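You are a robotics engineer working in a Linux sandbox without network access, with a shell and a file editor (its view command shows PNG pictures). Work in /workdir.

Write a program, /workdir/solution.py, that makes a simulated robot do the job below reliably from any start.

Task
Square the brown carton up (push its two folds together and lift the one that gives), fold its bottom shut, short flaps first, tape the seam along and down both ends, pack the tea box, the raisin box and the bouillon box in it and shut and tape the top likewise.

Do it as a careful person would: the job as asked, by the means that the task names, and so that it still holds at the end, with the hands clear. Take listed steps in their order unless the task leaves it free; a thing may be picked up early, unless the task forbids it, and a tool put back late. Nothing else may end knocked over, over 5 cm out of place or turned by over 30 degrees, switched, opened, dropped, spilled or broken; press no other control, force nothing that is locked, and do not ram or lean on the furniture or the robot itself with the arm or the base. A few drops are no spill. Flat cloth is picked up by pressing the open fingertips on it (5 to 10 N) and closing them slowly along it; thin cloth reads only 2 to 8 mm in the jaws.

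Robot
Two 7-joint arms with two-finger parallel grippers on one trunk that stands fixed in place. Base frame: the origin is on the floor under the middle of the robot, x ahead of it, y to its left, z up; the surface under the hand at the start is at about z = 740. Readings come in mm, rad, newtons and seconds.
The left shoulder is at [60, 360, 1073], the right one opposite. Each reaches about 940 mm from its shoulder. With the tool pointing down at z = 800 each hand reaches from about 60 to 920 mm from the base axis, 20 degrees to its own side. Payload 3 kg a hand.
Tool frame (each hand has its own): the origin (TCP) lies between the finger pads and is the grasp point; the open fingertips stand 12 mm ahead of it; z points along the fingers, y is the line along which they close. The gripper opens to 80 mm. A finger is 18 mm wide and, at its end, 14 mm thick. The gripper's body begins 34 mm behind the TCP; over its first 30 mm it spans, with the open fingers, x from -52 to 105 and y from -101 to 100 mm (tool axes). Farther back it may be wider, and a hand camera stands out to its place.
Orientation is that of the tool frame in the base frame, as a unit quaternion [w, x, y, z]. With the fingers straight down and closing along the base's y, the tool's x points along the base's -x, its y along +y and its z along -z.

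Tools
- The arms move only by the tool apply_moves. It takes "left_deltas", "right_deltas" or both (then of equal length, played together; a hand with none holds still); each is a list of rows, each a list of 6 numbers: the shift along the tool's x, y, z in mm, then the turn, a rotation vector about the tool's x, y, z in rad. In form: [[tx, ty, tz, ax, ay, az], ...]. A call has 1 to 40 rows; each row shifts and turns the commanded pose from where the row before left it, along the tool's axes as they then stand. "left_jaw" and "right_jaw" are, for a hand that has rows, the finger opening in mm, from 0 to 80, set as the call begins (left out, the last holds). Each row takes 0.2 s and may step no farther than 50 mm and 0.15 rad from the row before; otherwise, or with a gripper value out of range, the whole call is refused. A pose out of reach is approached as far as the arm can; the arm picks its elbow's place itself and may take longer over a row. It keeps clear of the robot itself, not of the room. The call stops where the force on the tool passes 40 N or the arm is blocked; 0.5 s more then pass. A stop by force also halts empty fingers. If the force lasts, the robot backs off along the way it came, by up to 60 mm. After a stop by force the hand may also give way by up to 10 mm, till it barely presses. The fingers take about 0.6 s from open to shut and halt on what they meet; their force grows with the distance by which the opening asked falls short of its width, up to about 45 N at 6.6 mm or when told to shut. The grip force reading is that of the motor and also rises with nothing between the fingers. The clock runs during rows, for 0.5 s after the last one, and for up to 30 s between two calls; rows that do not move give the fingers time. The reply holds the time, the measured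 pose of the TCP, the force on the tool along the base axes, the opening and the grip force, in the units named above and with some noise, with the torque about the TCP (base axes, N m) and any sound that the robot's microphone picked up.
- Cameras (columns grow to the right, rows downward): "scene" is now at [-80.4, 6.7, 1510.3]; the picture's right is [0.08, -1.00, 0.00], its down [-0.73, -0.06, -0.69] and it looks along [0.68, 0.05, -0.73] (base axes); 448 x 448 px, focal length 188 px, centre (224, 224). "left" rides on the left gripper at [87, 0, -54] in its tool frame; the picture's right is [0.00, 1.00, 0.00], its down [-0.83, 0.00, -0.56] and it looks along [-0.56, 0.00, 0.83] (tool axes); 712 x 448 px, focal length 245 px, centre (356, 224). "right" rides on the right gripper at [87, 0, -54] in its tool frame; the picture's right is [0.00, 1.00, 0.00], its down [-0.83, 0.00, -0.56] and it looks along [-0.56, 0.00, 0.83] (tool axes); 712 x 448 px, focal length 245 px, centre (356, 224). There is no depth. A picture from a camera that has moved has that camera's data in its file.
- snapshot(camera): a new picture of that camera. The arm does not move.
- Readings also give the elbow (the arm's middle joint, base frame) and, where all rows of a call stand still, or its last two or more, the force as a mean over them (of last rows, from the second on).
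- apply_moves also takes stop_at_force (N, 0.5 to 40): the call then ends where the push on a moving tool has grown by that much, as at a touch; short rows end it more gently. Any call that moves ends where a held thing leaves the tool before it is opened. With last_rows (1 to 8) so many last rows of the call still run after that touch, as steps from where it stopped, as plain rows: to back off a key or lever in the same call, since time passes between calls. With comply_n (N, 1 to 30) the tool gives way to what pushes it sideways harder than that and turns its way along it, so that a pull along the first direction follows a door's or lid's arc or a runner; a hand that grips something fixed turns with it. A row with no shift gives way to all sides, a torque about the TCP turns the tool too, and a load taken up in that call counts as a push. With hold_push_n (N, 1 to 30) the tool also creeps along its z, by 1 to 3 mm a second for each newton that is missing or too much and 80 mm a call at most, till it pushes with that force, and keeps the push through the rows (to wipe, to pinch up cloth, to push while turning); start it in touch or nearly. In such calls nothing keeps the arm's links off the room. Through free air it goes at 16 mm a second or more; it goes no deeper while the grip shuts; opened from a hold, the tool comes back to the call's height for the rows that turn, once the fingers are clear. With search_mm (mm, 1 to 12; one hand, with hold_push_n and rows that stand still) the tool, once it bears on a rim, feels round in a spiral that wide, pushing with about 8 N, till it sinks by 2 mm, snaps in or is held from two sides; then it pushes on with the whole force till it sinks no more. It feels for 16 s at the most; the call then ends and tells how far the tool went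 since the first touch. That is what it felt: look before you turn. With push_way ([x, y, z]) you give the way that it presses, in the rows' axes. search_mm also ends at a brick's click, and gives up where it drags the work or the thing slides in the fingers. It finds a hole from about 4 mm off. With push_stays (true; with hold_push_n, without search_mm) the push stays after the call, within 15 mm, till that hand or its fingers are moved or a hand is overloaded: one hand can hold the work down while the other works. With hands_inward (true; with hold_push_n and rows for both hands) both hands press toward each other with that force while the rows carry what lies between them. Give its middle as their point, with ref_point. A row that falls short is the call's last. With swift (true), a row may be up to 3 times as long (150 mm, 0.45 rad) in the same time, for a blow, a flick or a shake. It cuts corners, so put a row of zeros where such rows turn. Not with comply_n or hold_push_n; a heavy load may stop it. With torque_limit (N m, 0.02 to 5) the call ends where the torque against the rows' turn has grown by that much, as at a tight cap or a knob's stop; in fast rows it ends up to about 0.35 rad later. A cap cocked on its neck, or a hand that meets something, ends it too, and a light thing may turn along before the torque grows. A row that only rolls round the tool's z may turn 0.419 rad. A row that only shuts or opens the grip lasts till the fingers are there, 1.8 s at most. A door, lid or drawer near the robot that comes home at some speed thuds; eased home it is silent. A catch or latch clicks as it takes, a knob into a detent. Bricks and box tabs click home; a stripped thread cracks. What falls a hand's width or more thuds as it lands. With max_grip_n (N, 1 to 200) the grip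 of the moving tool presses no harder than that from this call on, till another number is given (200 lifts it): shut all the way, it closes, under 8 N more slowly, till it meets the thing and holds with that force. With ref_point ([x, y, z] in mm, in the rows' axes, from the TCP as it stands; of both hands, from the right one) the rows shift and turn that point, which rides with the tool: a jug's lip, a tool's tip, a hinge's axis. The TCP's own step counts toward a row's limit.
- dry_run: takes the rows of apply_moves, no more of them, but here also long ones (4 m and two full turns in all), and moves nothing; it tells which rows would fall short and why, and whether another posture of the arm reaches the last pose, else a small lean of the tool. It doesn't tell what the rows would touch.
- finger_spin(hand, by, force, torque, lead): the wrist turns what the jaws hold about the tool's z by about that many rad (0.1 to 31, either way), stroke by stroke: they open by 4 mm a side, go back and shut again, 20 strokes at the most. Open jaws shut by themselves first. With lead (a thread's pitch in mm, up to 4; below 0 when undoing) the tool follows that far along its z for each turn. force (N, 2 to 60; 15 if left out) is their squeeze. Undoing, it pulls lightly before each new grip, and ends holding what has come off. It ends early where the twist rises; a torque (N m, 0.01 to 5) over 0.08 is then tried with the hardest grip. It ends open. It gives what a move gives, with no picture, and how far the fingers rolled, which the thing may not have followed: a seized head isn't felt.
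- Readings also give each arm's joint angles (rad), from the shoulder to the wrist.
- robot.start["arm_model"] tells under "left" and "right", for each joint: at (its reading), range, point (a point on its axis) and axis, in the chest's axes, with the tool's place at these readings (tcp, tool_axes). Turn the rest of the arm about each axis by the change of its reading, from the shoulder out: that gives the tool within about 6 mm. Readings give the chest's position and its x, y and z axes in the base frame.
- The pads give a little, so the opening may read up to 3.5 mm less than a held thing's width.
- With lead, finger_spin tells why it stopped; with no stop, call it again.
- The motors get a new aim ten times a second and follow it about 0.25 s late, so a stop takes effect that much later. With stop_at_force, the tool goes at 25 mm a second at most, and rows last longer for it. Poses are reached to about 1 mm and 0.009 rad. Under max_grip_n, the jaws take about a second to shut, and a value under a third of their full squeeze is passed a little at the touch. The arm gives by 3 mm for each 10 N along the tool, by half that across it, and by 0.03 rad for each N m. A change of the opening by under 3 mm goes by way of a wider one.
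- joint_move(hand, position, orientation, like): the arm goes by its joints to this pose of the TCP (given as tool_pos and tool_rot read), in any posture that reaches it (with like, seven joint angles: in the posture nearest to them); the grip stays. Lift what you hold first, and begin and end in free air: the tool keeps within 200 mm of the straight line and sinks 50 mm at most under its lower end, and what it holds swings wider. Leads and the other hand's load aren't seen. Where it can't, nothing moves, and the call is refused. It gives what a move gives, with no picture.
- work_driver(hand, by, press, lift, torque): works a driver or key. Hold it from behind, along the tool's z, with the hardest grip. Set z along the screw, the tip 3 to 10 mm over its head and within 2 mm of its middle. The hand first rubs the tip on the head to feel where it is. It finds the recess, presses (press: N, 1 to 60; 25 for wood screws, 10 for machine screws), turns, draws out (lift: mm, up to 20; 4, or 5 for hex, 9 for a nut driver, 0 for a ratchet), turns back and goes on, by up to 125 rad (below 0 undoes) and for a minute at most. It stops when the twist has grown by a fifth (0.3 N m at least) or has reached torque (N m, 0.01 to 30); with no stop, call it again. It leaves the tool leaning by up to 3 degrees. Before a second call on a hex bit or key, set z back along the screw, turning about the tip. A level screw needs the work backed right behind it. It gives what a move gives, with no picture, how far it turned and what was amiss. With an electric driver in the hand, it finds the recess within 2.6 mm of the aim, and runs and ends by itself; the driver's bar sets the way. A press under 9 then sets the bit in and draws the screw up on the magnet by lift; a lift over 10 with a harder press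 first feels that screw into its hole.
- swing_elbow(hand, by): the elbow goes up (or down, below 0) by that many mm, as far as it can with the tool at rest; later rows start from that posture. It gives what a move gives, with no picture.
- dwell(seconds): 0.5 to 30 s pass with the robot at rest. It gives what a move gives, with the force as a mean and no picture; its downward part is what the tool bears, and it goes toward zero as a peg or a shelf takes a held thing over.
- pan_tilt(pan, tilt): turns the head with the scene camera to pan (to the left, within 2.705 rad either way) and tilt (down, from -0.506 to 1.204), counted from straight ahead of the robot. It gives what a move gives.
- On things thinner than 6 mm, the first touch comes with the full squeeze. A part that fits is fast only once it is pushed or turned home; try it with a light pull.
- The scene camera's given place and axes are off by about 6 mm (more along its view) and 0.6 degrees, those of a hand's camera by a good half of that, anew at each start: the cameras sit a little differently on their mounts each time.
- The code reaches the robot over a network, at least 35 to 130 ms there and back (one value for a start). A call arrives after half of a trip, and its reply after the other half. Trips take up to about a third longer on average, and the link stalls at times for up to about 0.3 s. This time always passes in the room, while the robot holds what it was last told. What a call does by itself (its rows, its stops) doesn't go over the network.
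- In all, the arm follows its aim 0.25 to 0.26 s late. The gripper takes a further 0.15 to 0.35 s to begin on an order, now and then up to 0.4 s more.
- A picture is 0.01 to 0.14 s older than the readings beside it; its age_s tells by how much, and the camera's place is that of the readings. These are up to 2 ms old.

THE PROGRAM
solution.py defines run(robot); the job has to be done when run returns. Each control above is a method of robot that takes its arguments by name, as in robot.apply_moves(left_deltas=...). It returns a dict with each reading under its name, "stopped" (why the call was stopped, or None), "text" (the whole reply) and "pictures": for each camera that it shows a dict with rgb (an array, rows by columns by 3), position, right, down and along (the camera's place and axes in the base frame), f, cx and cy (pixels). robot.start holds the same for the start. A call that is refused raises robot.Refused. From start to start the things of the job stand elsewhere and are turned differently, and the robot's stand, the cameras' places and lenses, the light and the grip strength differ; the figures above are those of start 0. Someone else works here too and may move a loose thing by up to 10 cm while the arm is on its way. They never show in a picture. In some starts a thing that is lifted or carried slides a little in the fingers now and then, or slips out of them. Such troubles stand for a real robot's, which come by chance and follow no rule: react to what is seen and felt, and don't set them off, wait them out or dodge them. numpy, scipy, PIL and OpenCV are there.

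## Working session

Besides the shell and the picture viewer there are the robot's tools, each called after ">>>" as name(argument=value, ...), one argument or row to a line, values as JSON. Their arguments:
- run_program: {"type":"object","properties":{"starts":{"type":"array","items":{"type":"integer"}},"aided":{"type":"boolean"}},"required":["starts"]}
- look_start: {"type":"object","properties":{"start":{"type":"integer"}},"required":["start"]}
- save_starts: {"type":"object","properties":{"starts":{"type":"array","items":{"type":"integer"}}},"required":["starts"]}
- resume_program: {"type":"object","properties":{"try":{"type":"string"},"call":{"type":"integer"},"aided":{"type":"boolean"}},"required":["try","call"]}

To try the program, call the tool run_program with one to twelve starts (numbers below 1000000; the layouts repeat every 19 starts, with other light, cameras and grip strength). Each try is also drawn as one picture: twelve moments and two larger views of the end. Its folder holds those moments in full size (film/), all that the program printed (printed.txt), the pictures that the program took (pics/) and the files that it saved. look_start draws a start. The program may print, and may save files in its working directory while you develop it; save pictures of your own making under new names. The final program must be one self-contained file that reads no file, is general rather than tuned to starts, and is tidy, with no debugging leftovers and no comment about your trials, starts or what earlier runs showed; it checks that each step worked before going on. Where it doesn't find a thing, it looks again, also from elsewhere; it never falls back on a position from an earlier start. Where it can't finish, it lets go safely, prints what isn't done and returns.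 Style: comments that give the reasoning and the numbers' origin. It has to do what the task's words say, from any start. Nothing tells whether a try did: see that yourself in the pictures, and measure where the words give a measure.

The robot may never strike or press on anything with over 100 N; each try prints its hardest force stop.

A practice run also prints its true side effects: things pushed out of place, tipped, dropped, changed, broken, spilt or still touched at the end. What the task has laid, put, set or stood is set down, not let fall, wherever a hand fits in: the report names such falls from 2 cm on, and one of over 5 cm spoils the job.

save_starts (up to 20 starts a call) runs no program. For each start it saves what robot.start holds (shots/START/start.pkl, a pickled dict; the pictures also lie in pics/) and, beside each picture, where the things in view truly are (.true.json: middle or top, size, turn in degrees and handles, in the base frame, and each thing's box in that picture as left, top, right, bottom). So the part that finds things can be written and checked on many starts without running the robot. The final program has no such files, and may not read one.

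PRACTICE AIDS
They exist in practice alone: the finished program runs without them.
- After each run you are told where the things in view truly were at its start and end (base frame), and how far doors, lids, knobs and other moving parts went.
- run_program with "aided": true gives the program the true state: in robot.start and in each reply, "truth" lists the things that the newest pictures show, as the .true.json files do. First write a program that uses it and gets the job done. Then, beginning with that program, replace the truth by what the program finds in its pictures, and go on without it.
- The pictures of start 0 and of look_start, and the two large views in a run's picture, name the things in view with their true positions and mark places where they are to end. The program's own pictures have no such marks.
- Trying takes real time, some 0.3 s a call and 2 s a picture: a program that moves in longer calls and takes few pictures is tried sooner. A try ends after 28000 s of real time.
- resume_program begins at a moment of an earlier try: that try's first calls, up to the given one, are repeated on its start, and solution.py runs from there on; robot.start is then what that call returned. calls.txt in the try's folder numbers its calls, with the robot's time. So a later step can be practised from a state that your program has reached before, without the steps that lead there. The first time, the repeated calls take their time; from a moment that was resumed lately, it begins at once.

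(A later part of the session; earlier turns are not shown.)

```bash
cd /workdir; ls; ls dev; cat dev/lib0.py; cat dev/dbg.py; cat dev/c1.py; cat dev/e19.py
```

```text
dev
pics
runs
shots
solution.py
start0
c1.py
dbg.py
e1.py
e10.py
e11.py
e12.py
e13.py
e14.py
e15.py
e16.py
e17.py
e18.py
e19.py
e2.py
e3.py
e4.py
e5.py
e6.py
e7.py
e8.py
e9.py
k.py
kin.py
last.sh
lastr.sh
lib0.py
mont.py
tools.py
import math
import numpy as np
import cv2
from scipy.spatial.transform import Rotation as Rot

X, Y, Z = np.eye(3)
HANDS = ("left", "right")
np.set_printoptions(precision=1, suppress=True, linewidth=200)


def vec(*a):
    return np.array(a, float)


def unit(v):
    v = np.asarray(v, float)
    return v / np.linalg.norm(v)


def turn(axis, deg):
    return Rot.from_rotvec(unit(axis) * math.radians(deg)).as_matrix()


def axes(z, x):
    """Tool axes with the fingers along z and the camera's side (tool x) toward x."""
    z = unit(z)
    x = unit(np.asarray(x, float) - z * np.dot(x, z))
    return np.column_stack([x, np.cross(z, x), z])


def quat(R):
    q = Rot.from_matrix(R).as_quat()
    return [float(q[3]), float(q[0]), float(q[1]), float(q[2])]


DOWN = axes(-Z, -X)


class Rig:
    def __init__(self, robot):
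        self.robot = robot
        self.r = robot.start
        self.cmd = {h: self.pose(h) for h in HANDS}
        self.truth = {}
        self.strict = True
        self.note(robot.start)

    def note(self, r):
        if "left_tool_pos" in r:
            self.r = r
        t = r.get("truth")
        if t:
            for e in (t["things"] if isinstance(t, dict) else t):
                e = dict(e); e["t"] = self.r["time"]
                self.truth[e["name"]] = e
        return r

    def pose(self, h):
        w, x, y, z = self.r[h + "_tool_rot"]
        return vec(*self.r[h + "_tool_pos"]), Rot.from_quat([x, y, z, w]).as_matrix()

    def force(self, h):
        return vec(*self.r[h + "_wrist_force"])

    def width(self, h):
        return self.r[h + "_width"]

    def move(self, left=None, right=None, step=30.0, spin=0.12, jaws=None, rest=0, **opt):
        ways = {h: ([w] if isinstance(w, tuple) else list(w)) for h, w in zip(HANDS, (left, right)) if w is not None}
        track = {h: [self.cmd[h]] for h in ways}
        for i in range(max(len(w) for w in ways.values())):
            legs, n = {}, 1
            for h, w in ways.items():
                p0, R0 = track[h][-1]
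                p1, R1 = w[min(i, len(w) - 1)]
                p1 = p0 if p1 is None else np.asarray(p1, float)
                R1 = R0 if R1 is None else R1
                rv = Rot.from_matrix(R0.T @ R1).as_rotvec()
                legs[h] = p0, R0, p1 - p0, rv
                n = max(n, math.ceil(np.linalg.norm(p1 - p0) / step - 1e-6), math.ceil(np.linalg.norm(rv) / spin - 1e-6))
            for h, (p0, R0, d, rv) in legs.items():
                track[h] += [(p0 + d * k / n, R0 @ Rot.from_rotvec(rv * k / n).as_matrix()) for k in range(1, n + 1)]
        for h in track:
            track[h] += [track[h][-1]] * rest
        total = len(next(iter(track.values()))) - 1
        for a in range(0, total, 40):
            args = dict(opt)
            for h, t in track.items():
                part = t[a:a + 41]
                args[h + "_deltas"] = [[float(v) for v in (*(R0.T @ (p1 - p0)), *Rot.from_matrix(R0.T @ R1).as_rotvec())]
                                       for (p0, R0), (p1, R1) in zip(part, part[1:])]
                self.cmd[h] = part[-1]
                if jaws and h in jaws and a == 0:
                    args[h + "_jaw"] = float(jaws[h])
            r = self.note(self.robot.apply_moves(**args))
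            short = "out of reach" in r["text"]
            if r["stopped"] or short or "hold_push_n" in opt or "comply_n" in opt:
                for h in track:
                    self.cmd[h] = self.pose(h)
            if (short or r["stopped"]) and "stop_at_force" not in opt and self.strict:
                self.say("ABORT")
                raise RuntimeError("abort")
            if r["stopped"]:
                break
        return r

    def go(self, h, p=None, R=None, jaw=None, **opt):
        return self.move(**{h: (p, R)}, jaws=None if jaw is None else {h: jaw}, **opt)

    def by(self, h, d, **opt):
        return self.go(h, self.cmd[h][0] + np.asarray(d, float), **opt)

    def jaw(self, h, w, **opt):
        return self.go(h, jaw=w, **opt)

    def jmove(self, h, p, R, like=None):
        a = dict(hand=h, position=[float(v) for v in p], orientation=quat(R))
        if like is not None:
            a["like"] = [float(v) for v in like]
        r = self.note(self.robot.joint_move(**a))
        self.cmd[h] = self.pose(h) if r["stopped"] else (np.asarray(p, float), R)
        return r

    def snap(self, cam):
        r = self.note(self.robot.snapshot(camera=cam))
        return r["pictures"][cam]

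    def say(self, tag, hands=HANDS):
        s = f"[{self.r['time']:.1f}] {tag}:"
        for h in ([hands] if isinstance(hands, str) else hands):
            p, R = self.pose(h)
            s += f" {h[0].upper()} p{p} e{p - self.cmd[h][0]} a{math.degrees(Rot.from_matrix(R.T @ self.cmd[h][1]).magnitude()):.1f} F{self.force(h)} w{self.width(h)}"
        if self.r["stopped"]:
            s += " STOP " + str(self.r["stopped"])[:150]
        for k in self.r:
            if "sound" in k or "hear" in k:
                s += f" {k}={self.r[k]}"
        print(s)


CAM_AT = vec(87, 0, -54)
CAM_AXES = np.column_stack([Y, unit([-0.8275, 0, -0.5614]), unit([-0.5614, 0, 0.8275])])


def camera_pose(eye, aim, hand_side):
    """Tool pose that puts the hand's camera at eye, looking at aim; the fingers lie toward hand_side."""
    along = unit(np.subtract(aim, eye))
    down = unit(hand_side - along * np.dot(hand_side, along))
    R = np.column_stack([np.cross(down, along), down, along]) @ CAM_AXES.T
    return np.asarray(eye, float) - R @ CAM_AT, R


def tip(P, R, at):
    return np.asarray(P, float) - R @ vec(*at), R

import builtins
_log = open("log.txt", "w", buffering=1)
def print(*a):
    builtins.print(*a, file=_log)
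_last = {}
def tr(g, full=False):
    s = ""
    for k, e in sorted(g.truth.items()):
        if e["t"] != g.r["time"]:
            continue
        if k.endswith(("back wall", "right wall")) and g.truth.get("brown carton left wall", {}).get("t") == e["t"]:
            continue
        if "now" in e:
            v = "".join(w[0] for w in k.split()[2:]).upper().replace("BF", "b").replace("TF", "t") + f"={round(e['now'])} "
        elif k not in ("leaflet", "brown carton inside") and not (k == "red tape gun" and e["centre"][2] > 800):
            v = f"{k.split()[-1 if 'box' not in k else 0]}{[int(v) for v in e.get('centre', e.get('top'))]}y{e.get('yaw', 0):.0f}{'t%s' % e['tilt'] if e.get('tilt') else ''}".replace(" ", "") + " "
        else:
            continue
        if full or _last.get(k) != v:
            s += v
        _last[k] = v
    return s
def iv(v):
    return "(" + ",".join(str(int(round(x))) for x in v) + ")"
def say(self, tag, hands=HANDS):
    s = f"[{self.r['time']:.0f}#{self.n}] {tag}:"
    for h in ([hands] if isinstance(hands, str) else hands):
        p, R = self.pose(h)
        a = math.degrees(Rot.from_matrix(R.T @ self.cmd[h][1]).magnitude())
        e = p - self.cmd[h][0]
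        s += f" {h[0].upper()}{iv(p)}" + (f"e{iv(e)}" if np.linalg.norm(e) > 3 else "") + (f"a{a:.0f}" if a > 1.5 else "") + f"F{iv(self.force(h))}w{self.width(h):.0f}"
    if self.r["stopped"]:
        t = str(self.r["stopped"])
        s += " TOUCH" if "as much as was asked" in t else " STOP " + t[:130]
    for k in self.r:
        if "sound" in k or "hear" in k or "short" in k:
            s += f" {k}={self.r[k]}"
    print(s + " | " + tr(self))
Rig.say = say
_note = Rig.note
Rig.n = -1
def note(self, r):
    self.n += 1
    ex = [l for l in r.get("text", "").split("\n") if l and l != "taken" and not any(l.startswith(k) for k in ("stops so far", "time:", "left_", "right_", "chest", "head pan", "left joints allow", "right joints allow")) and "as much as was asked" not in l and not l.startswith("heard")]
    if ex and r is not self.robot.start:
        print("    >>", " / ".join(ex)[:330])
    return _note(self, r)
Rig.note = note

def flat(deg): return vec(math.cos(math.radians(deg)),math.sin(math.radians(deg)),0)
def leaning(out,lean):
    t=math.radians(lean); return axes(-math.cos(t)*Z-math.sin(t)*out,out)
def pair(C,n,s,z,lean,at):
    return {h:tip(vec(C[0],C[1],z)+k*s*n,leaning(k*n,lean),at) for h,k in (('left',1),('right',-1))}
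def chain(ps): return {h:[p[h] for p in ps] for h in ps[0]}
def cframe(g):
    T=g.truth; a=T['brown carton']; u=flat(a['yaw']); 
    L,R=vec(*T['brown carton left wall']['centre']),vec(*T['brown carton right wall']['centre'])
    return (L+R)/2,u
def fold_pose(C,n,a,zh,phi,r,lean):
    t=math.radians(phi); b=math.radians(lean)
    if phi<-lean:
        return pair(C,n,a-75*math.sin(t)+2*math.cos(t),zh+75*math.cos(t)+2*math.sin(t),lean,(-9,0,12-(75-r)))
    return pair(C,n,a-r*math.sin(t)+2*math.cos(t),zh+r*math.cos(t)+2*math.sin(t),lean,(-9 if phi<90-lean else 9,0,12))
def flare_pose(C,n,a,zh,phi,r,lean=10):
    t=math.radians(phi)
    return pair(C,n,a+r*math.sin(t)-2*math.cos(t),zh+r*math.cos(t)+2*math.sin(t),lean,(9,0,12))
SIDES=(('left',1),('right',-1))
def long_pair(C,s,z,side,lean=25,dy=25):
    # left hand: far flap; right hand: near flap. side=+1: finger outside the flap, -1: inside
    return {h:tip(vec(C[0]+k*(s+side*14),C[1]+k*dy,z),leaning(k*Y,lean),(9,0,12)) for h,k in SIDES}
def long_at(C,zh,phi,r,side,**k):
    t=math.radians(phi); return long_pair(C,76.5-r*math.sin(t)+side*2*math.cos(t),zh+r*math.cos(t)+side*2*math.sin(t),side,**k)
def short_pair(C,s,z,lean,edge=-1,dx=30):
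    return {h:tip(vec(C[0]+dx,C[1]+k*s,z),turn(X,-k*lean)@DOWN,(0,k*14*edge,12)) for h,k in SIDES}
def short_at(C,zh,phi,r,lean):
    t=math.radians(phi); return short_pair(C,106.5-r*math.sin(t)+2*math.cos(t),zh+r*math.cos(t)+2*math.sin(t),lean,-1 if phi<90-lean else 1)
TIPS=np.array([(a,b,12) for a in (-9,9) for b in (-14,14)],float)
def onto(P,R,m):
    # closed fingertips, their middle over P, just touching the plane through P with the normal m
    w=TIPS@R.T; mid=R@vec(0,0,12)
    return np.asarray(P,float)-mid+m*((mid-w)@m).max(),R
def short2(C,zh,phi,r,lean=45,roll=28,dx=10):
    t=math.radians(phi); o={}
    for h,k in SIDES:
        m=vec(0,k*math.cos(t),math.sin(t)); d=vec(0,-k*math.sin(t),math.cos(t))
        o[h]=onto(vec(C[0]+dx,C[1]+k*106.5,zh)+r*d+2*m,turn(X,-k*lean)@turn(Z,-k*roll)@DOWN,m)
    return o
def finger_on(P,R,m,ys):
    T=np.array([(a,b,12) for a in (-9,9) for b in ys],float)@R.T; mid=T.mean(0)
    return np.asarray(P,float)-mid+m*((mid-T)@m).max(),R
def on_flap(H,n,phi,r,R,ys):
    t=math.radians(phi); m=math.cos(t)*n+math.sin(t)*Z; d=-math.sin(t)*n+math.cos(t)*Z
    return finger_on(H+r*d+2*m,R,m,ys)
def edge_fold(H,n,phi,lean=55,pre=4,over=14):
    R=leaning(n,lean); t=math.radians(phi); m=math.cos(t)*n+math.sin(t)*Z; d=-math.sin(t)*n+math.cos(t)*Z
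    if phi<=90-lean+10: return tip(H+(75-pre)*d+2*m,R,(-9,0,12-over))
def gp(x,z,lam=40,y=2): return tip([x,y,z],turn(Y,-lam)@axes(Y,Z),(-187,-33,0))
def hold_pose(x,y,z,yaw,lean=45): return tip([x,y,z],leaning(flat(90+yaw),lean),(9,0,12))

def run(robot):
    g = Rig(robot); g.snap('scene')
    def m(tag): g.say(tag+str(g.r['right_moment'][1]),'right')
    G=lambda x,z,l: gp(x,z,l,-3)
    g.by('left',[0,0,-3]); g.say('hold','left')
    g.move(right=[G(800,945,0),G(800,872,0)],step=15); m('free')
    for x in (779,): g.move(right=G(x,872,0),step=5); m('press')
    for z in (915,): g.move(right=G(779,z,0),step=5); m('up')
    g.move(right=[G(778,923,10),G(770,923,25),G(750,922,40)],step=5); m('corner')
    g.move(right=G(700,921,40),step=8); m('roll')
    g.move(left=[hold_pose(620,90,990,15),hold_pose(700,90,990,15)])
    g.move(right=G(580,924,40),step=10); m('roll')
    g.move(left=[hold_pose(720,-3,940,15),hold_pose(720,-3,911,15)],step=10); g.say('hold','left')
    g.move(right=[G(548,925,40),G(538,924,40),G(538,906,70)],step=10); m('free'); g.move(right=G(550,906,70),step=4); m('corner')
    for z in (885,868): g.move(right=G(551,z,70),step=5); m('down')
    g.move(right=G(535,868,70),step=5); m('off')
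    for x,l in ((530,50),(525,30),(510,10),(500,0),(490,0),(480,0),(460,0)): g.move(right=G(x,868,l),step=10); m(f'cut{x},{l} ')
    g.move(left=hold_pose(700,120,1030,15),right=gp(560,900,40,-250)); g.snap('scene')
    g.move(left=(vec(560,0,1010),turn(Y,-5)@DOWN)); g.snap('left')
    g.move(left=[(vec(700,100,1050),leaning(Y,0)),(vec(770,30,1000),leaning(X,0))]); g.snap('left')
```

View /workdir/pics/m.png

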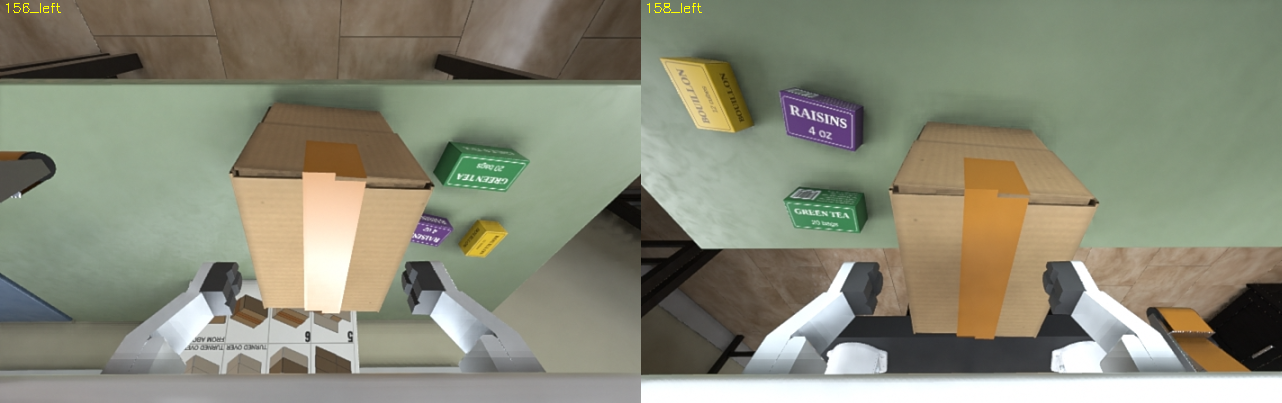

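```bash
cd /workdir; ls runs | tail -5; ls runs/033_start13 runs/033_start13/film; cat runs/033_start13/printed.txt | tail -30; cat runs/033_start13/log.txt; ls pics; cat shots/13/pics/*scene*.true.json | head -c 5000
```

```text
029_start13
030_start13
031_start13
032_start13
033_start13
runs/033_start13:
calls.txt
film
film.png
log.txt
pics
printed.txt
solution.py

runs/033_start13/film:
00_167s.png
01_178s.png
02_178s.png
03_179s.png
04_195s.png
05_195s.png
06_206s.png
07_206s.png
08_218s.png
09_228s.png
10_228s.png
11_238s.png
[179#2] hold: L(621,4,933)e(0,-1,3)F(-4,1,17)w80 | bouillon[813,333,756]y-7 carton[662,-80,866]y-2t90 Bb=90 Bt=0 Fb=90 Ft=3 Lt=0 LW=87 Rt=0 raisin[784,206,755]y-105 tea[642,246,760]y-97 
[183#3] free0.09: R(833,-1,1059)F(0,0,-4)w22 | carton[662,-81,866]y-2t90 
[185#4] press-0.92: R(815,-3,1061)e(3,0,2)a2F(4,-1,-3)w22 heard=rip | 
[188#5] up-0.68: R(816,-4,1103)e(4,-1,1)a2F(3,0,-3)w22 heard=rip | 
[195#6] corner-0.68: R(657,-1,1090)e(2,2,3)a2F(0,0,4)w23 heard=rip | 
[197#7] roll-0.79: R(606,-2,1089)e(1,1,4)a2F(0,0,3)w23 heard=rip, rip | 
[202#9] roll-0.64: R(488,-2,1090)e(3,1,1)a2F(1,0,3)w23 heard=rip, rip | carton[662,-78,866]y-2t90 Bt=2 Ft=1 
[206#10] hold: L(720,-1,933)e(1,0,7)F(1,0,20)w79 | Bt=1 
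[210#11] free0.32: R(375,-3,1000)F(0,0,-4)w22 heard=rip | 
[211#12] corner0.96: R(385,0,1000)F(-8,1,-3)w22 heard=rip | 
[213#13] down1.05: R(386,0,979)e(-1,3,-1)F(-8,0,-4)w23 heard=rip | carton[663,-78,866]y-2t90 
[214#14] down1.04: R(386,-1,963)F(-8,1,-3)w22 | 
[216#15] off0.33: R(373,-2,962)F(1,-1,-4)w22 | 
[218#16] cut530,50 0.3: R(413,-3,1012)e(5,0,-2)F(1,0,-4)w22 | 
[220#17] cut525,30 0.19: R(464,-2,1046)e(4,1,-1)F(1,0,-4)w22 | 
[222#18] cut510,10 0.22: R(511,-2,1059)F(-2,0,-2)w22 | 
[223#19] cut500,0 0.71: R(531,1,1062)e(-2,4,7)F(-12,-1,16)w22 | Bt=2 
[224#20] cut490,0 0.37: R(524,0,1059)e(1,3,4)F(-6,0,9)w22 | 
[224#21] cut480,0 0.12: R(514,-2,1054)F(-1,0,-4)w22 | Bt=1 
[226#22] cut460,0 0.09: R(496,-3,1055)e(4,0,0)F(0,0,-4)w22 | 
all_scene.png
m.png
m2.png
{"time_s": 0.0, "things": [{"name": "brown carton", "centre": [720.0, -45.0, 742.0], "size": [210.0, 101.0, 4.0], "yaw": -90.0, "tilt": 0, "foot_top_z": [740.0, 743.0]}, {"name": "tea box", "centre": [642.0, 246.0, 760.0], "size": [105.0, 56.0, 40.0], "yaw": -97.0, "tilt": 0, "foot_top_z": [740.0, 780.0], "box": [196, 229, 221, 248]}, {"name": "brown carton inside", "top": [675.0, -45.0, 818.0], "size": [198.0, 138.0], "yaw": -90.0}, {"name": "raisin box", "centre": [784.0, 206.0, 755.0], "size": [85.0, 54.0, 30.0], "yaw": -105.0, "tilt": 0, "foot_top_z": [740.0, 770.0], "box": [213, 214, 233, 229]}, {"name": "bouillon box", "centre": [813.0, 333.0, 756.0], "size": [75.0, 45.0, 32.0], "yaw": -7.0, "tilt": 0, "foot_top_z": [740.0, 772.0], "box": [194, 207, 208, 222]}, {"name": "brown carton back bottom flap", "centre": [631.0, -195.0, 751.0], "handles": [[601.0, -229.0, 751.0]], "moves": "turns", "axis": [0.0, -1.0, 0.0], "pivot": [669.0, -195.0, 751.0], "now": 0.0, "shut_open": [90.0, 0.0], "box": [280, 246, 329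, 267]}, {"name": "brown carton back wall", "centre": [720.0, -195.0, 751.0], "moves": "turns", "axis": [-1.0, 0.0, 0.0], "pivot": [720.0, -300.0, 749.0], "now": 178.0, "shut_open": [90.0, 0.0], "box": [279, 232, 327, 254]}, {"name": "brown carton front bottom flap", "centre": [631.0, -45.0, 742.0], "handles": [[601.0, -11.0, 742.0]], "moves": "turns", "axis": [0.0, 1.0, 0.0], "pivot": [669.0, -45.0, 742.0], "now": 0.0, "shut_open": [90.0, 0.0], "box": [246, 248, 292, 263]}, {"name": "brown carton left bottom flap", "centre": [635.0, -15.0, 748.0], "handles": [[605.0, -39.0, 749.0]], "moves": "turns", "axis": [0.0, -1.0, 0.03], "pivot": [673.0, -15.0, 748.0], "now": 0.0, "shut_open": [90.0, 0.0], "box": [246, 242, 279, 258]}, {"name": "brown carton left wall", "centre": [720.0, -15.0, 748.0], "moves": "turns", "axis": [-1.0, 0.0, 0.0], "pivot": [720.0, -90.0, 749.0], "now": 2.0, "shut_open": [90.0, 0.0], "box": [248, 229, 280, 246]}, {"name": "brown carton back top flap", "centre": [809.0, -195.0, 751.0], "handles": [[839.0, -195.0, 751.0]], "moves": "turns", "axis": [0.0, 1.0, 0.0], "pivot": [771.0, -195.0, 751.0], "now": 0.0, "shut_open": [90.0, 0.0], "box": [281, 222, 324, 238]}, {"name": "brown carton front top flap", "centre": [809.0, -45.0, 742.0], "handles": [[839.0, -45.0, 742.0]], "moves": "turns", "axis": [0.0, -1.0, 0.0], "pivot": [771.0, -45.0, 742.0], "now": 0.0, "shut_open": [90.0, 0.0]}, {"name": "brown carton left top flap", "centre": [805.0, -15.0, 748.0], "handles": [[835.0, -15.0, 748.0]], "moves": "turns", "axis": [0.0, 1.0, -0.03], "pivot": [767.0, -15.0, 748.0], "now": 0.0, "shut_open": [90.0, 0.0], "box": [251, 219, 280, 232]}, {"name": "red tape gun", "centre": [754.0, -466.0, 769.0], "size": [307.0, 125.0, 58.0], "yaw": 10.0, "tilt": 0, "foot_top_z":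 [740.0, 798.0], "handles": [[665.0, -499.0, 769.0]], "box": [344, 218, 387, 273]}]}
```

```bash
cd /workdir/dev; for f in e5 e9 e10 e12 e13 e14 e15 e16; do echo "#### $f"; cat $f.py; done; cat tools.py kin.py last.sh mont.py
```

```text
#### e5

def tip(P, R, at):
    return np.asarray(P,float) - R @ vec(*at), R
def run(robot):
    g = Rig(robot)
    x=720; yA=60
    RL=lambda t: turn(X,-t)@axes(-Z,Y)      # leans toward +y
    RR=lambda t: turn(X,-t)@axes(-Z,-Y)
    E=(-9,0,12)
    g.move(left=tip([x,yA+15,850],RL(4),E),right=tip([x,yA-375,850],RR(12),E),jaws={'left':60,'right':60})
    g.move(left=tip([x,yA+10,739],RL(4),E),right=tip([x,yA-370,746],RR(12),E),step=15); g.say('down')
    g.move(left=tip([x,yA-11,739],RL(4),E),right=tip([x,yA-351,746],RR(12),E),step=4); g.say('in')
    g.move(right=tip([x,yA-350,762],RR(12),E),step=3,rest=5); g.say('lift')
    for th in (20,35,50,65,80,90,100,110,115):
        t=math.radians(th)
        pre=np.interp(th,[10,20,35,60],[12,9,5,2])
        h=np.interp(th,[20,90,115],[-1,9,35]); tilt=np.interp(th,[20,90,115],[4,22,44])
        A=[x,yA-pre+2*math.sin(t)+(max(0,-h/math.tan(t))),740+h]
        B=[x,yA-210-150*math.cos(t)+pre,743+150*math.sin(t)+6]
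        g.move(left=tip(A,RL(tilt),E),right=tip(B,RR(10+th*0.25),(-9,0,5)),step=6,spin=0.05); g.say(f'th{th}')
    g.snap('scene')
    for th in (105,95,85,75):
        t=math.radians(th)
        B=[x,yA-210-150*math.cos(t),743+150*math.sin(t)+6]
        g.move(right=tip(B,RR(10+th*0.25),(-9,0,5)),step=6,spin=0.05); g.say(f'th{th}')
    g.move(left=(g.cmd['left'][0]+[0,30,100],None),right=(g.cmd['right'][0]+[0,-60,60],None)); g.say('off')
    for s in (2,10,30):
        g.note(robot.dwell(seconds=s)); g.say('w')
#### e9

def run(robot):
    g = Rig(robot); g.snap('scene')
    E=(-9,0,12)
    def both(C,half,psi):
        return {h:tip(C+s*half*Y,turn(Y,psi)@turn(X,-s*45)@axes(-Z,s*Y),E) for h,s in (('left',1),('right',-1))}
    C=vec(721,-94,818)
    g.move(**both(C+110*Z,190,-20),jaws={'left':50,'right':50})
    g.move(**both(C,150,-40),step=20); g.say('pre')
    g.move(**both(C,120,-40),step=8); g.say('near')
    g.move(**both(C,110,-40),step=3); g.say('touch')
    g.move(**both(C,103,-40),step=3); g.say('sq'); g.snap('scene')
    for f in (0,15,30,45,60,75,90):
        t=math.radians(f)
        g.move(**both(vec(721-f*.3,-94,748+125.5*math.sin(t)+78.5*math.cos(t)),103,f-40),step=8,spin=0.07); g.say(f'f{f}')
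    C=vec(694,-94,865)
    g.move(**both(C,103,50),step=3); g.say('down'); g.snap('scene')
    g.move(**both(C,130,50),step=4); g.say('rel')
    g.move(**both(C+50*Z,200,0)); g.snap('scene'); g.say('off'); g.snap('left')
    print(g.truth['brown carton'],g.truth['brown carton left bottom flap'])
#### e10

def run(robot):
    g = Rig(robot); g.snap('scene')
    C=vec(696,-94,866); E=(-9,0,12)
    g.move(**chain([pair(C,Y,s,866,40,E) for s in (160,120)]),step=20)
    g.move(**pair(C,Y,104,866,40,E),step=4); g.say('sq')
    C2=vec(645,0,866)
    g.move(**chain([pair(C,Y,104,876,40,E),pair(C2,Y,104,876,40,E),pair(C2,Y,104,866,40,E)]),step=10); g.say('moved')
    C=C2
    g.move(**chain([pair(C,Y,s,866,40,E) for s in (108,112,120,160)]),step=20); g.say('rel')
    g.move(**pair(C,Y,180,1030,25,(0,0,12)),jaws={'left':0,'right':0},max_grip_n=200)
    g.move(**chain([long_pair(C,60,z,-1) for z in (1030,967)]),step=20); g.snap('scene'); g.say('inside')
    for ph in (30,50):
        g.move(**chain([long_at(C,917,-p,50,-1) for p in range(0,ph+1,10)]),step=6); g.say(f'fl{ph}')
        g.move(**long_pair(C,60,967,-1),step=15); g.say(f'back')
    g.move(**chain([long_pair(C,60,1040,-1),pair(C,Y,170,1040,25,(0,0,12)),short_pair(C,135,1030,30),short_pair(C,125,965,30)])); g.snap('scene'); g.say('outside')
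    for ph in (45,90,110):
        rr=lambda p:np.interp(p,[60,125],[52,36])
        g.move(**chain([short_at(C,913,p,rr(p),30) for p in range(0,ph+1,5)]),step=8); g.say(f'f{ph}')
        g.move(**chain([short_at(C,913,p,rr(p),30) for p in range(ph,-1,-15)]),step=20); g.say(f'back')
    g.move(**chain([short_pair(C,135,1030,30),pair(C,Y,170,1040,25,(0,0,12))])); g.snap('scene'); g.snap('left'); g.say('over')
    g.move(**chain([long_pair(C,140,1040,1),long_pair(C,140,960,1)])); g.say('outside')
    g.move(**chain([long_at(C,917,p,50,1) for p in range(-10,91,5)]),step=8); g.say('shut'); g.snap('left')
    g.move(**chain([long_at(C,917,p,50,1) for p in range(90,-1,-15)]),step=15); g.say('back'); g.snap('left')
#### e12

def run(robot):
    g = Rig(robot); g.snap('scene')
    C=vec(646,0,866)
    g.move(**pair(C,Y,190,1050,25,(0,0,12)),jaws={'left':0,'right':0})
    P=vec(600,-60,1080)
    g.move(right=(P,DOWN),left=camera_pose(P+[-20,230,40],P+[-20,0,40],-Z)); g.snap('left')
    g.move(right=(P,turn(Z,90)@DOWN)); g.snap('left')
    g.move(**pair(C,Y,190,1050,25,(0,0,12)))
    g.move(**short2(C,913,-25,50))
    for ph in (90,110,130):
        rr=lambda p:np.interp(p,[45,90,130],[48,48,44])
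        g.move(**chain([short2(C,913,p,rr(p)) for p in range(-10,ph+1,5)]),step=8); g.say(f'f{ph}'); g.snap('right')
        g.move(**chain([short2(C,913,p,rr(p)) for p in range(ph,10,-15)]),step=20); g.say(f'back')
#### e13

def run(robot):
    g = Rig(robot); g.snap('scene')
    C=vec(646,0,917); RL=leaning(Y,0)
    g.move(**pair(C,Y,200,1050,15,(0,0,12)),jaws={'left':50,'right':80})
    g.move(left=[([723,0,1040],RL),([723,0,970],RL)]); g.jaw('left',0); g.say('pinch')
    C2=vec(665,0,917)
    g.move(left=[(C+(C2-C)*a/90+77*flat(a)+54*Z,turn(Z,a)@RL) for a in range(0,91,6)]); g.say('turned')
    g.jaw('left',30); g.by('left',[0,0,70]); g.snap('scene'); g.say('rel')
    C=C2
    g.move(left=[(C+[0,38,120],RL),(C+[0,38,70],RL)],jaws={'left':80}); g.snap('left')
    g.move(left=(C+[0,38,7],RL),step=8); g.say('hold'); g.snap('left')
    RR=leaning(-Y,45); H=C+[50,-76.5,0]
    g.move(right=on_flap(H,-Y,-25,50,RR,(-54,54)))
    g.move(right=[on_flap(H,-Y,p,50,RR,(-54,54)) for p in range(-10,86,5)],step=8); g.say('f1'); g.snap('right')
    g.by('left',[0,0,110]); g.say('up')
    g.move(right=on_flap(H,-Y,93,50,RR,(-54,54)),step=4); g.say('f1')
    RH=leaning(flat(135),25); H=C+[-20,76.5,0]
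    ys=(40,54) if (RH@Y)[1]>0 else (-40,-54)
    p=on_flap(H,Y,-20,45,RH,ys)
    g.move(left=[(p[0]+60*Z,RH),p]); g.say('pre')
    g.move(left=[on_flap(H,Y,p,45,RH,ys) for p in range(-10,96,5)],step=8); g.say('f2'); g.snap('right')
    g.move(right=[(g.cmd['right'][0]+[0,-20,50],None),([680,-400,950],turn(Z,10)@DOWN)]); g.snap('right'); g.say('free')
    e=g.truth['red tape gun']; Rg=turn(Z,e['yaw']); P=vec(*e['centre'])+Rg@vec(-45,-17.5,0)
    g.move(right=[(P+70*Z,Rg@DOWN),(P,Rg@DOWN)],jaws={'right':60},step=20); g.jaw('right',0); g.say('grip')
    g.by('right',[0,0,250]); g.say('lift'); g.snap('scene')
#### e14

def run(robot):
    g = Rig(robot); g.snap('scene')
    C=vec(646,0,917); RL=leaning(Y,0)
    C=vec(661,2,917); RL=leaning(Y,8)
    g.move(left=[tip(C+[0,30,z],RL,(9,0,12)) for z in (110,55)],jaws={'left':80})
    g.move(left=tip(C+[0,30,-3],RL,(9,0,12)),step=8); g.say('hold')
    RR=leaning(-Y,45); H=C+[50,-76.5,0]
    g.move(right=on_flap(H,-Y,-20,70,RR,(-54,54)))
    g.move(right=[on_flap(H,-Y,p,np.interp(p,[0,40,85],[69,55,50]),RR,(-54,54)) for p in range(-10,86,5)],step=8); g.say('f1'); g.snap('right')
    g.by('left',[0,0,110]); g.say('up')
    g.move(right=on_flap(H,-Y,93,50,RR,(-54,54)),step=4); g.say('f1')
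    RH=leaning(flat(135),25); H=C+[-20,76.5,0]
    ys=(40,54) if (RH@Y)[1]>0 else (-40,-54)
    p=on_flap(H,Y,-20,66,RH,ys)
    g.move(left=[(p[0]+60*Z,RH),p]); g.say('pre')
    g.move(left=[on_flap(H,Y,p,np.interp(p,[0,40,85],[66,52,45]),RH,ys) for p in range(-10,96,5)],step=8); g.say('f2'); g.snap('right')
    g.move(right=[(g.cmd['right'][0]+[0,-20,50],None),([680,-400,950],turn(Z,10)@DOWN)]); g.snap('right'); g.say('free')
    e=g.truth['red tape gun']; Rg=turn(Z,e['yaw']); P=vec(*e['centre'])+Rg@vec(-45,-17.5,0)
    g.move(right=[(P+70*Z,Rg@DOWN),(P,Rg@DOWN)],jaws={'right':60},step=20); g.jaw('right',0); g.say('grip')
    g.by('right',[0,0,250]); g.say('lift'); g.snap('scene')
#### e15

def run(robot):
    g = Rig(robot); g.snap('scene')
    C=vec(661,2,917)
    g.by('right',[0,0,-8],step=4); g.say('press')
    RH=leaning(Y,45); H=C+[30,76.5,0]; ys=(-54,54)
    p=on_flap(H,Y,-20,69,RH,ys)
    g.move(left=[(p[0]+40*Z,RH),p]); g.say('pre')
    g.move(left=[on_flap(H,Y,p,np.interp(p,[0,40,85],[69,55,50]),RH,ys) for p in range(-10,96,5)],step=8,rest=4); g.say('f2')
    g.move(left=[on_flap(H,Y,p,50,RH,ys) for p in range(90,0,-10)]+[([620,250,1000],None)],right=[on_flap(C+[50,-76.5,0],-Y,p,50,leaning(-Y,45),ys) for p in range(90,0,-10)]); g.say('rel')
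    g.move(right=[(g.cmd['right'][0]+[0,-20,50],None),([680,-400,950],turn(Z,10)@DOWN)]); g.snap('right'); g.say('free')
    e=g.truth['red tape gun']; Rg=turn(Z,e['yaw']); P=vec(*e['centre'])+Rg@vec(-45,-17.5,0)
    g.move(right=[(P+70*Z,Rg@DOWN),(P,Rg@DOWN)],jaws={'right':60},step=20); g.jaw('right',0); g.say('grip')
    g.by('right',[0,0,250]); g.say('lift'); g.snap('scene')
#### e16

def run(robot):
    g = Rig(robot); g.snap('scene')
    def m(tag): g.say(tag); print('     ',g.force('right'),g.r['right_moment'])
    g.move(left=hold_pose(620,2,990,45,30),right=gp(760,1040,40,-150)); g.say('pre')
    g.move(left=[hold_pose(620,2,945,45,30),hold_pose(620,2,928,15),hold_pose(620,2,914,15)],step=8,spin=0.08); g.say('hold')
    g.move(right=[gp(760,1000),gp(760,945)],rest=4); m('free'); g.snap('left')
    g.move(right=gp(760,928),step=2,rest=8); m('press')
    g.move(right=gp(730,928),step=5,rest=4); m('roll')
    g.move(right=gp(700,928),step=5,rest=4); m('roll'); g.snap('left')
    g.move(right=gp(700,970),step=5,rest=4); m('air'); g.snap('left')
    g.move(right=gp(700,1020),step=5,rest=4); m('air'); g.snap('left')
    print(list(g.truth))
import json,cv2,numpy as np
def load(f):
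    f=f[:-4] if f.endswith('.png') else f
    c=json.load(open(f+'.json')); c['rgb']=cv2.imread(f+'.png')[:,:,::-1].copy(); return c
def proj(c,P):
    d=np.asarray(P,float)-c['position']; z=d@np.array(c['along'])
    return np.stack([c['cx']+c['f']*(d@np.array(c['right']))/z, c['cy']+c['f']*(d@np.array(c['down']))/z],-1)
def ray(c,u,v):
    d=np.array(c['along'])+(u-c['cx'])/c['f']*np.array(c['right'])+(v-c['cy'])/c['f']*np.array(c['down']); return d/np.linalg.norm(d)
def ortho(c,o,ex,ey,xr,yr,s,grid=10):
    xs=np.arange(xr[0],xr[1],1/s); ys=np.arange(yr[1],yr[0],-1/s)
    P=np.array(o,float)+xs[None,:,None]*np.array(ex,float)+ys[:,None,None]*np.array(ey,float)
    uv=proj(c,P).astype(np.float32)-0.5
    im=cv2.remap(c['rgb'][:,:,::-1].copy(),uv[...,0],uv[...,1],cv2.INTER_CUBIC)
    if grid:
        for x in range(int(np.ceil(xr[0]/grid))*grid,int(xr[1]),grid):
            cv2.putText(im,str(x),(int((x-xr[0])*s)-8,10),0,0.35,(0,255,255),1)
            for y in range(int(np.ceil(yr[0]/grid))*grid,int(yr[1]),grid):
                cv2.circle(im,(int((x-xr[0])*s),int((yr[1]-y)*s)),1,(255,255,0),-1)
        for y in range(int(np.ceil(yr[0]/grid))*grid,int(yr[1]),grid):
            cv2.putText(im,str(y),(0,int((yr[1]-y)*s)+4),0,0.35,(0,255,255),1)
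    return im
import pickle,math,numpy as np
from lib0 import *
M=pickle.load(open('/workdir/shots/0/start.pkl','rb'))['arm_model']
CH=vec(0,0,1073)
def rod(a,t):
    K=np.array([[0,-a[2],a[1]],[a[2],0,-a[0]],[-a[1],a[0],0]]); return np.eye(3)+math.sin(t)*K+(1-math.cos(t))*K@K
class Kin:
    def __init__(s,h):
        m=M[h]; s.h=h; s.at=np.array(m['at']); s.rng=np.array(m['range']); s.pt=np.array(m['point'])+CH; s.ax=np.array([unit(a) for a in m['axis']])
        s.tcp=np.array(m['tcp'])+CH; s.R0=np.array(m['tool_axes']).T
    def fk(s,q):
        R=np.eye(3); t=np.zeros(3); P=[];A=[]
        for i in range(7):
            P.append(R@s.pt[i]+t); A.append(R@s.ax[i])
            Ri=rod(s.ax[i],q[i]-s.at[i]); t=t+R@(s.pt[i]-Ri@s.pt[i]); R=R@Ri
        return R@s.tcp+t,R@s.R0,np.array(P),np.array(A)
    def margin(s,q): return np.minimum(q-s.rng[:,0],s.rng[:,1]-q)
    def ik(s,p,R,q,n=60,null=0.0):
        q=np.array(q,float)
        for it in range(n):
            t,Rc,P,A=s.fk(q)
            e=np.r_[(p-t)/300,Rot.from_matrix(R@Rc.T).as_rotvec()]
            if np.linalg.norm(e)<1e-3 and (it>3 or not null): break
            J=np.vstack([np.cross(A,t-P).T/300,A.T])
            Jp=J.T@np.linalg.inv(J@J.T+1e-3*np.eye(6))
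            d=Jp@e
            lo=np.maximum(0,0.5-(q-s.rng[:,0])); hi=np.maximum(0,0.5-(s.rng[:,1]-q))
            if it<n-10: d+=(np.eye(7)-Jp@J)@(lo-hi)*(null or 0.1)
            q=np.clip(q+d*min(1,0.3/np.abs(d).max()),s.rng[:,0],s.rng[:,1])
        return q,np.linalg.norm(e)
    def all(s,p,R,n=25,seed=0):
        rg=np.random.default_rng(seed); out=[]
        for i in range(n):
            q0=rg.uniform([-1,-.3,-1.5,1,-2.5,0,-3],[1,1.3,1.5,2.5,2.5,2,1.5])
            q,e=s.ik(np.asarray(p,float),R,q0)
            if e<5e-3: out.append((s.margin(q).min(),q,s.fk(q)[2][3]))
        return sorted(out,key=lambda o:-min(o[0],0.5)-o[2][2]/1000)
    def track(s,poses,q,null=0.3):
        """follow a path; returns list of (q,err)"""
        out=[]; p0,R0=s.fk(q)[:2]
        for p1,R1 in poses:
            p1=np.asarray(p1,float); rv=Rot.from_matrix(R0.T@R1).as_rotvec(); n=max(1,int(np.linalg.norm(p1-p0)/30),int(np.linalg.norm(rv)/0.12)); worst=0; mm=9
            for k in range(1,n+1):
                q,e=s.ik(p0+(p1-p0)*k/n,R0@Rot.from_rotvec(rv*k/n).as_matrix(),q,n=20,null=null); worst=max(worst,e); mm=min(mm,s.margin(q).min())
            out.append((q,worst,mm)); p0,R0=p1,R1
        return out
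K={h:Kin(h) for h in HANDS}
def show(h,p,R,k=3):
    a=K[h].all(p,R)
    if not a: print('  unreachable')
    for m,q,el in a[:k]: print('  m%.2f'%m,q.round(2).tolist(),'elbow',el.round())
def trk(h,poses,q):
    for q,e,m in K[h].track(poses,q): print('  e%.3f m%.2f'%(e,m),q.round(2).tolist(),'elbow',K[h].fk(q)[2][3].round())
    return q
#!/bin/bash
# last.sh N cols scale : log + montage of last N pics
cd /workdir; date +%T; d=$(ls -d runs/* | tail -1); echo $d; tail -1 $d/calls.txt; cat $(find $d -name log.txt)
rm -f pics/m.png
if [ -n "$1" ]; then dev/mont.py m ${2:-2} ${3:-0.8} $(ls $d/pics/*.png | tail -$1); fi
#!/usr/bin/env python3
# mont.py out cols scale files...   (file may end with :x0,y0,x1,y1 and/or :r to rotate 180)
import sys,cv2,numpy as np,os
out,cols,sc=sys.argv[1],int(sys.argv[2]),float(sys.argv[3])
ims=[]
for f in sys.argv[4:]:
    a=f.split(':'); im=cv2.imread(a[0])
    for o in a[1:]:
        if o=='r': im=im[::-1,::-1].copy()
        else:
            x0,y0,x1,y1=map(int,o.split(',')); im=im[y0:y1,x0:x1]
    im=cv2.resize(im,None,fx=sc,fy=sc,interpolation=cv2.INTER_CUBIC if sc>1 else cv2.INTER_AREA)
    cv2.putText(im,os.path.basename(a[0])[:-4],(3,12),0,0.45,(0,255,255),1)
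    ims.append(im)
h=max(i.shape[0] for i in ims);w=max(i.shape[1] for i in ims)
rows=(len(ims)+cols-1)//cols
M=np.zeros((rows*h,cols*w,3),np.uint8)
for k,i in enumerate(ims): M[k//cols*h:k//cols*h+i.shape[0],k%cols*w:k%cols*w+i.shape[1]]=i
cv2.imwrite('/workdir/pics/'+out+'.png',M)
```

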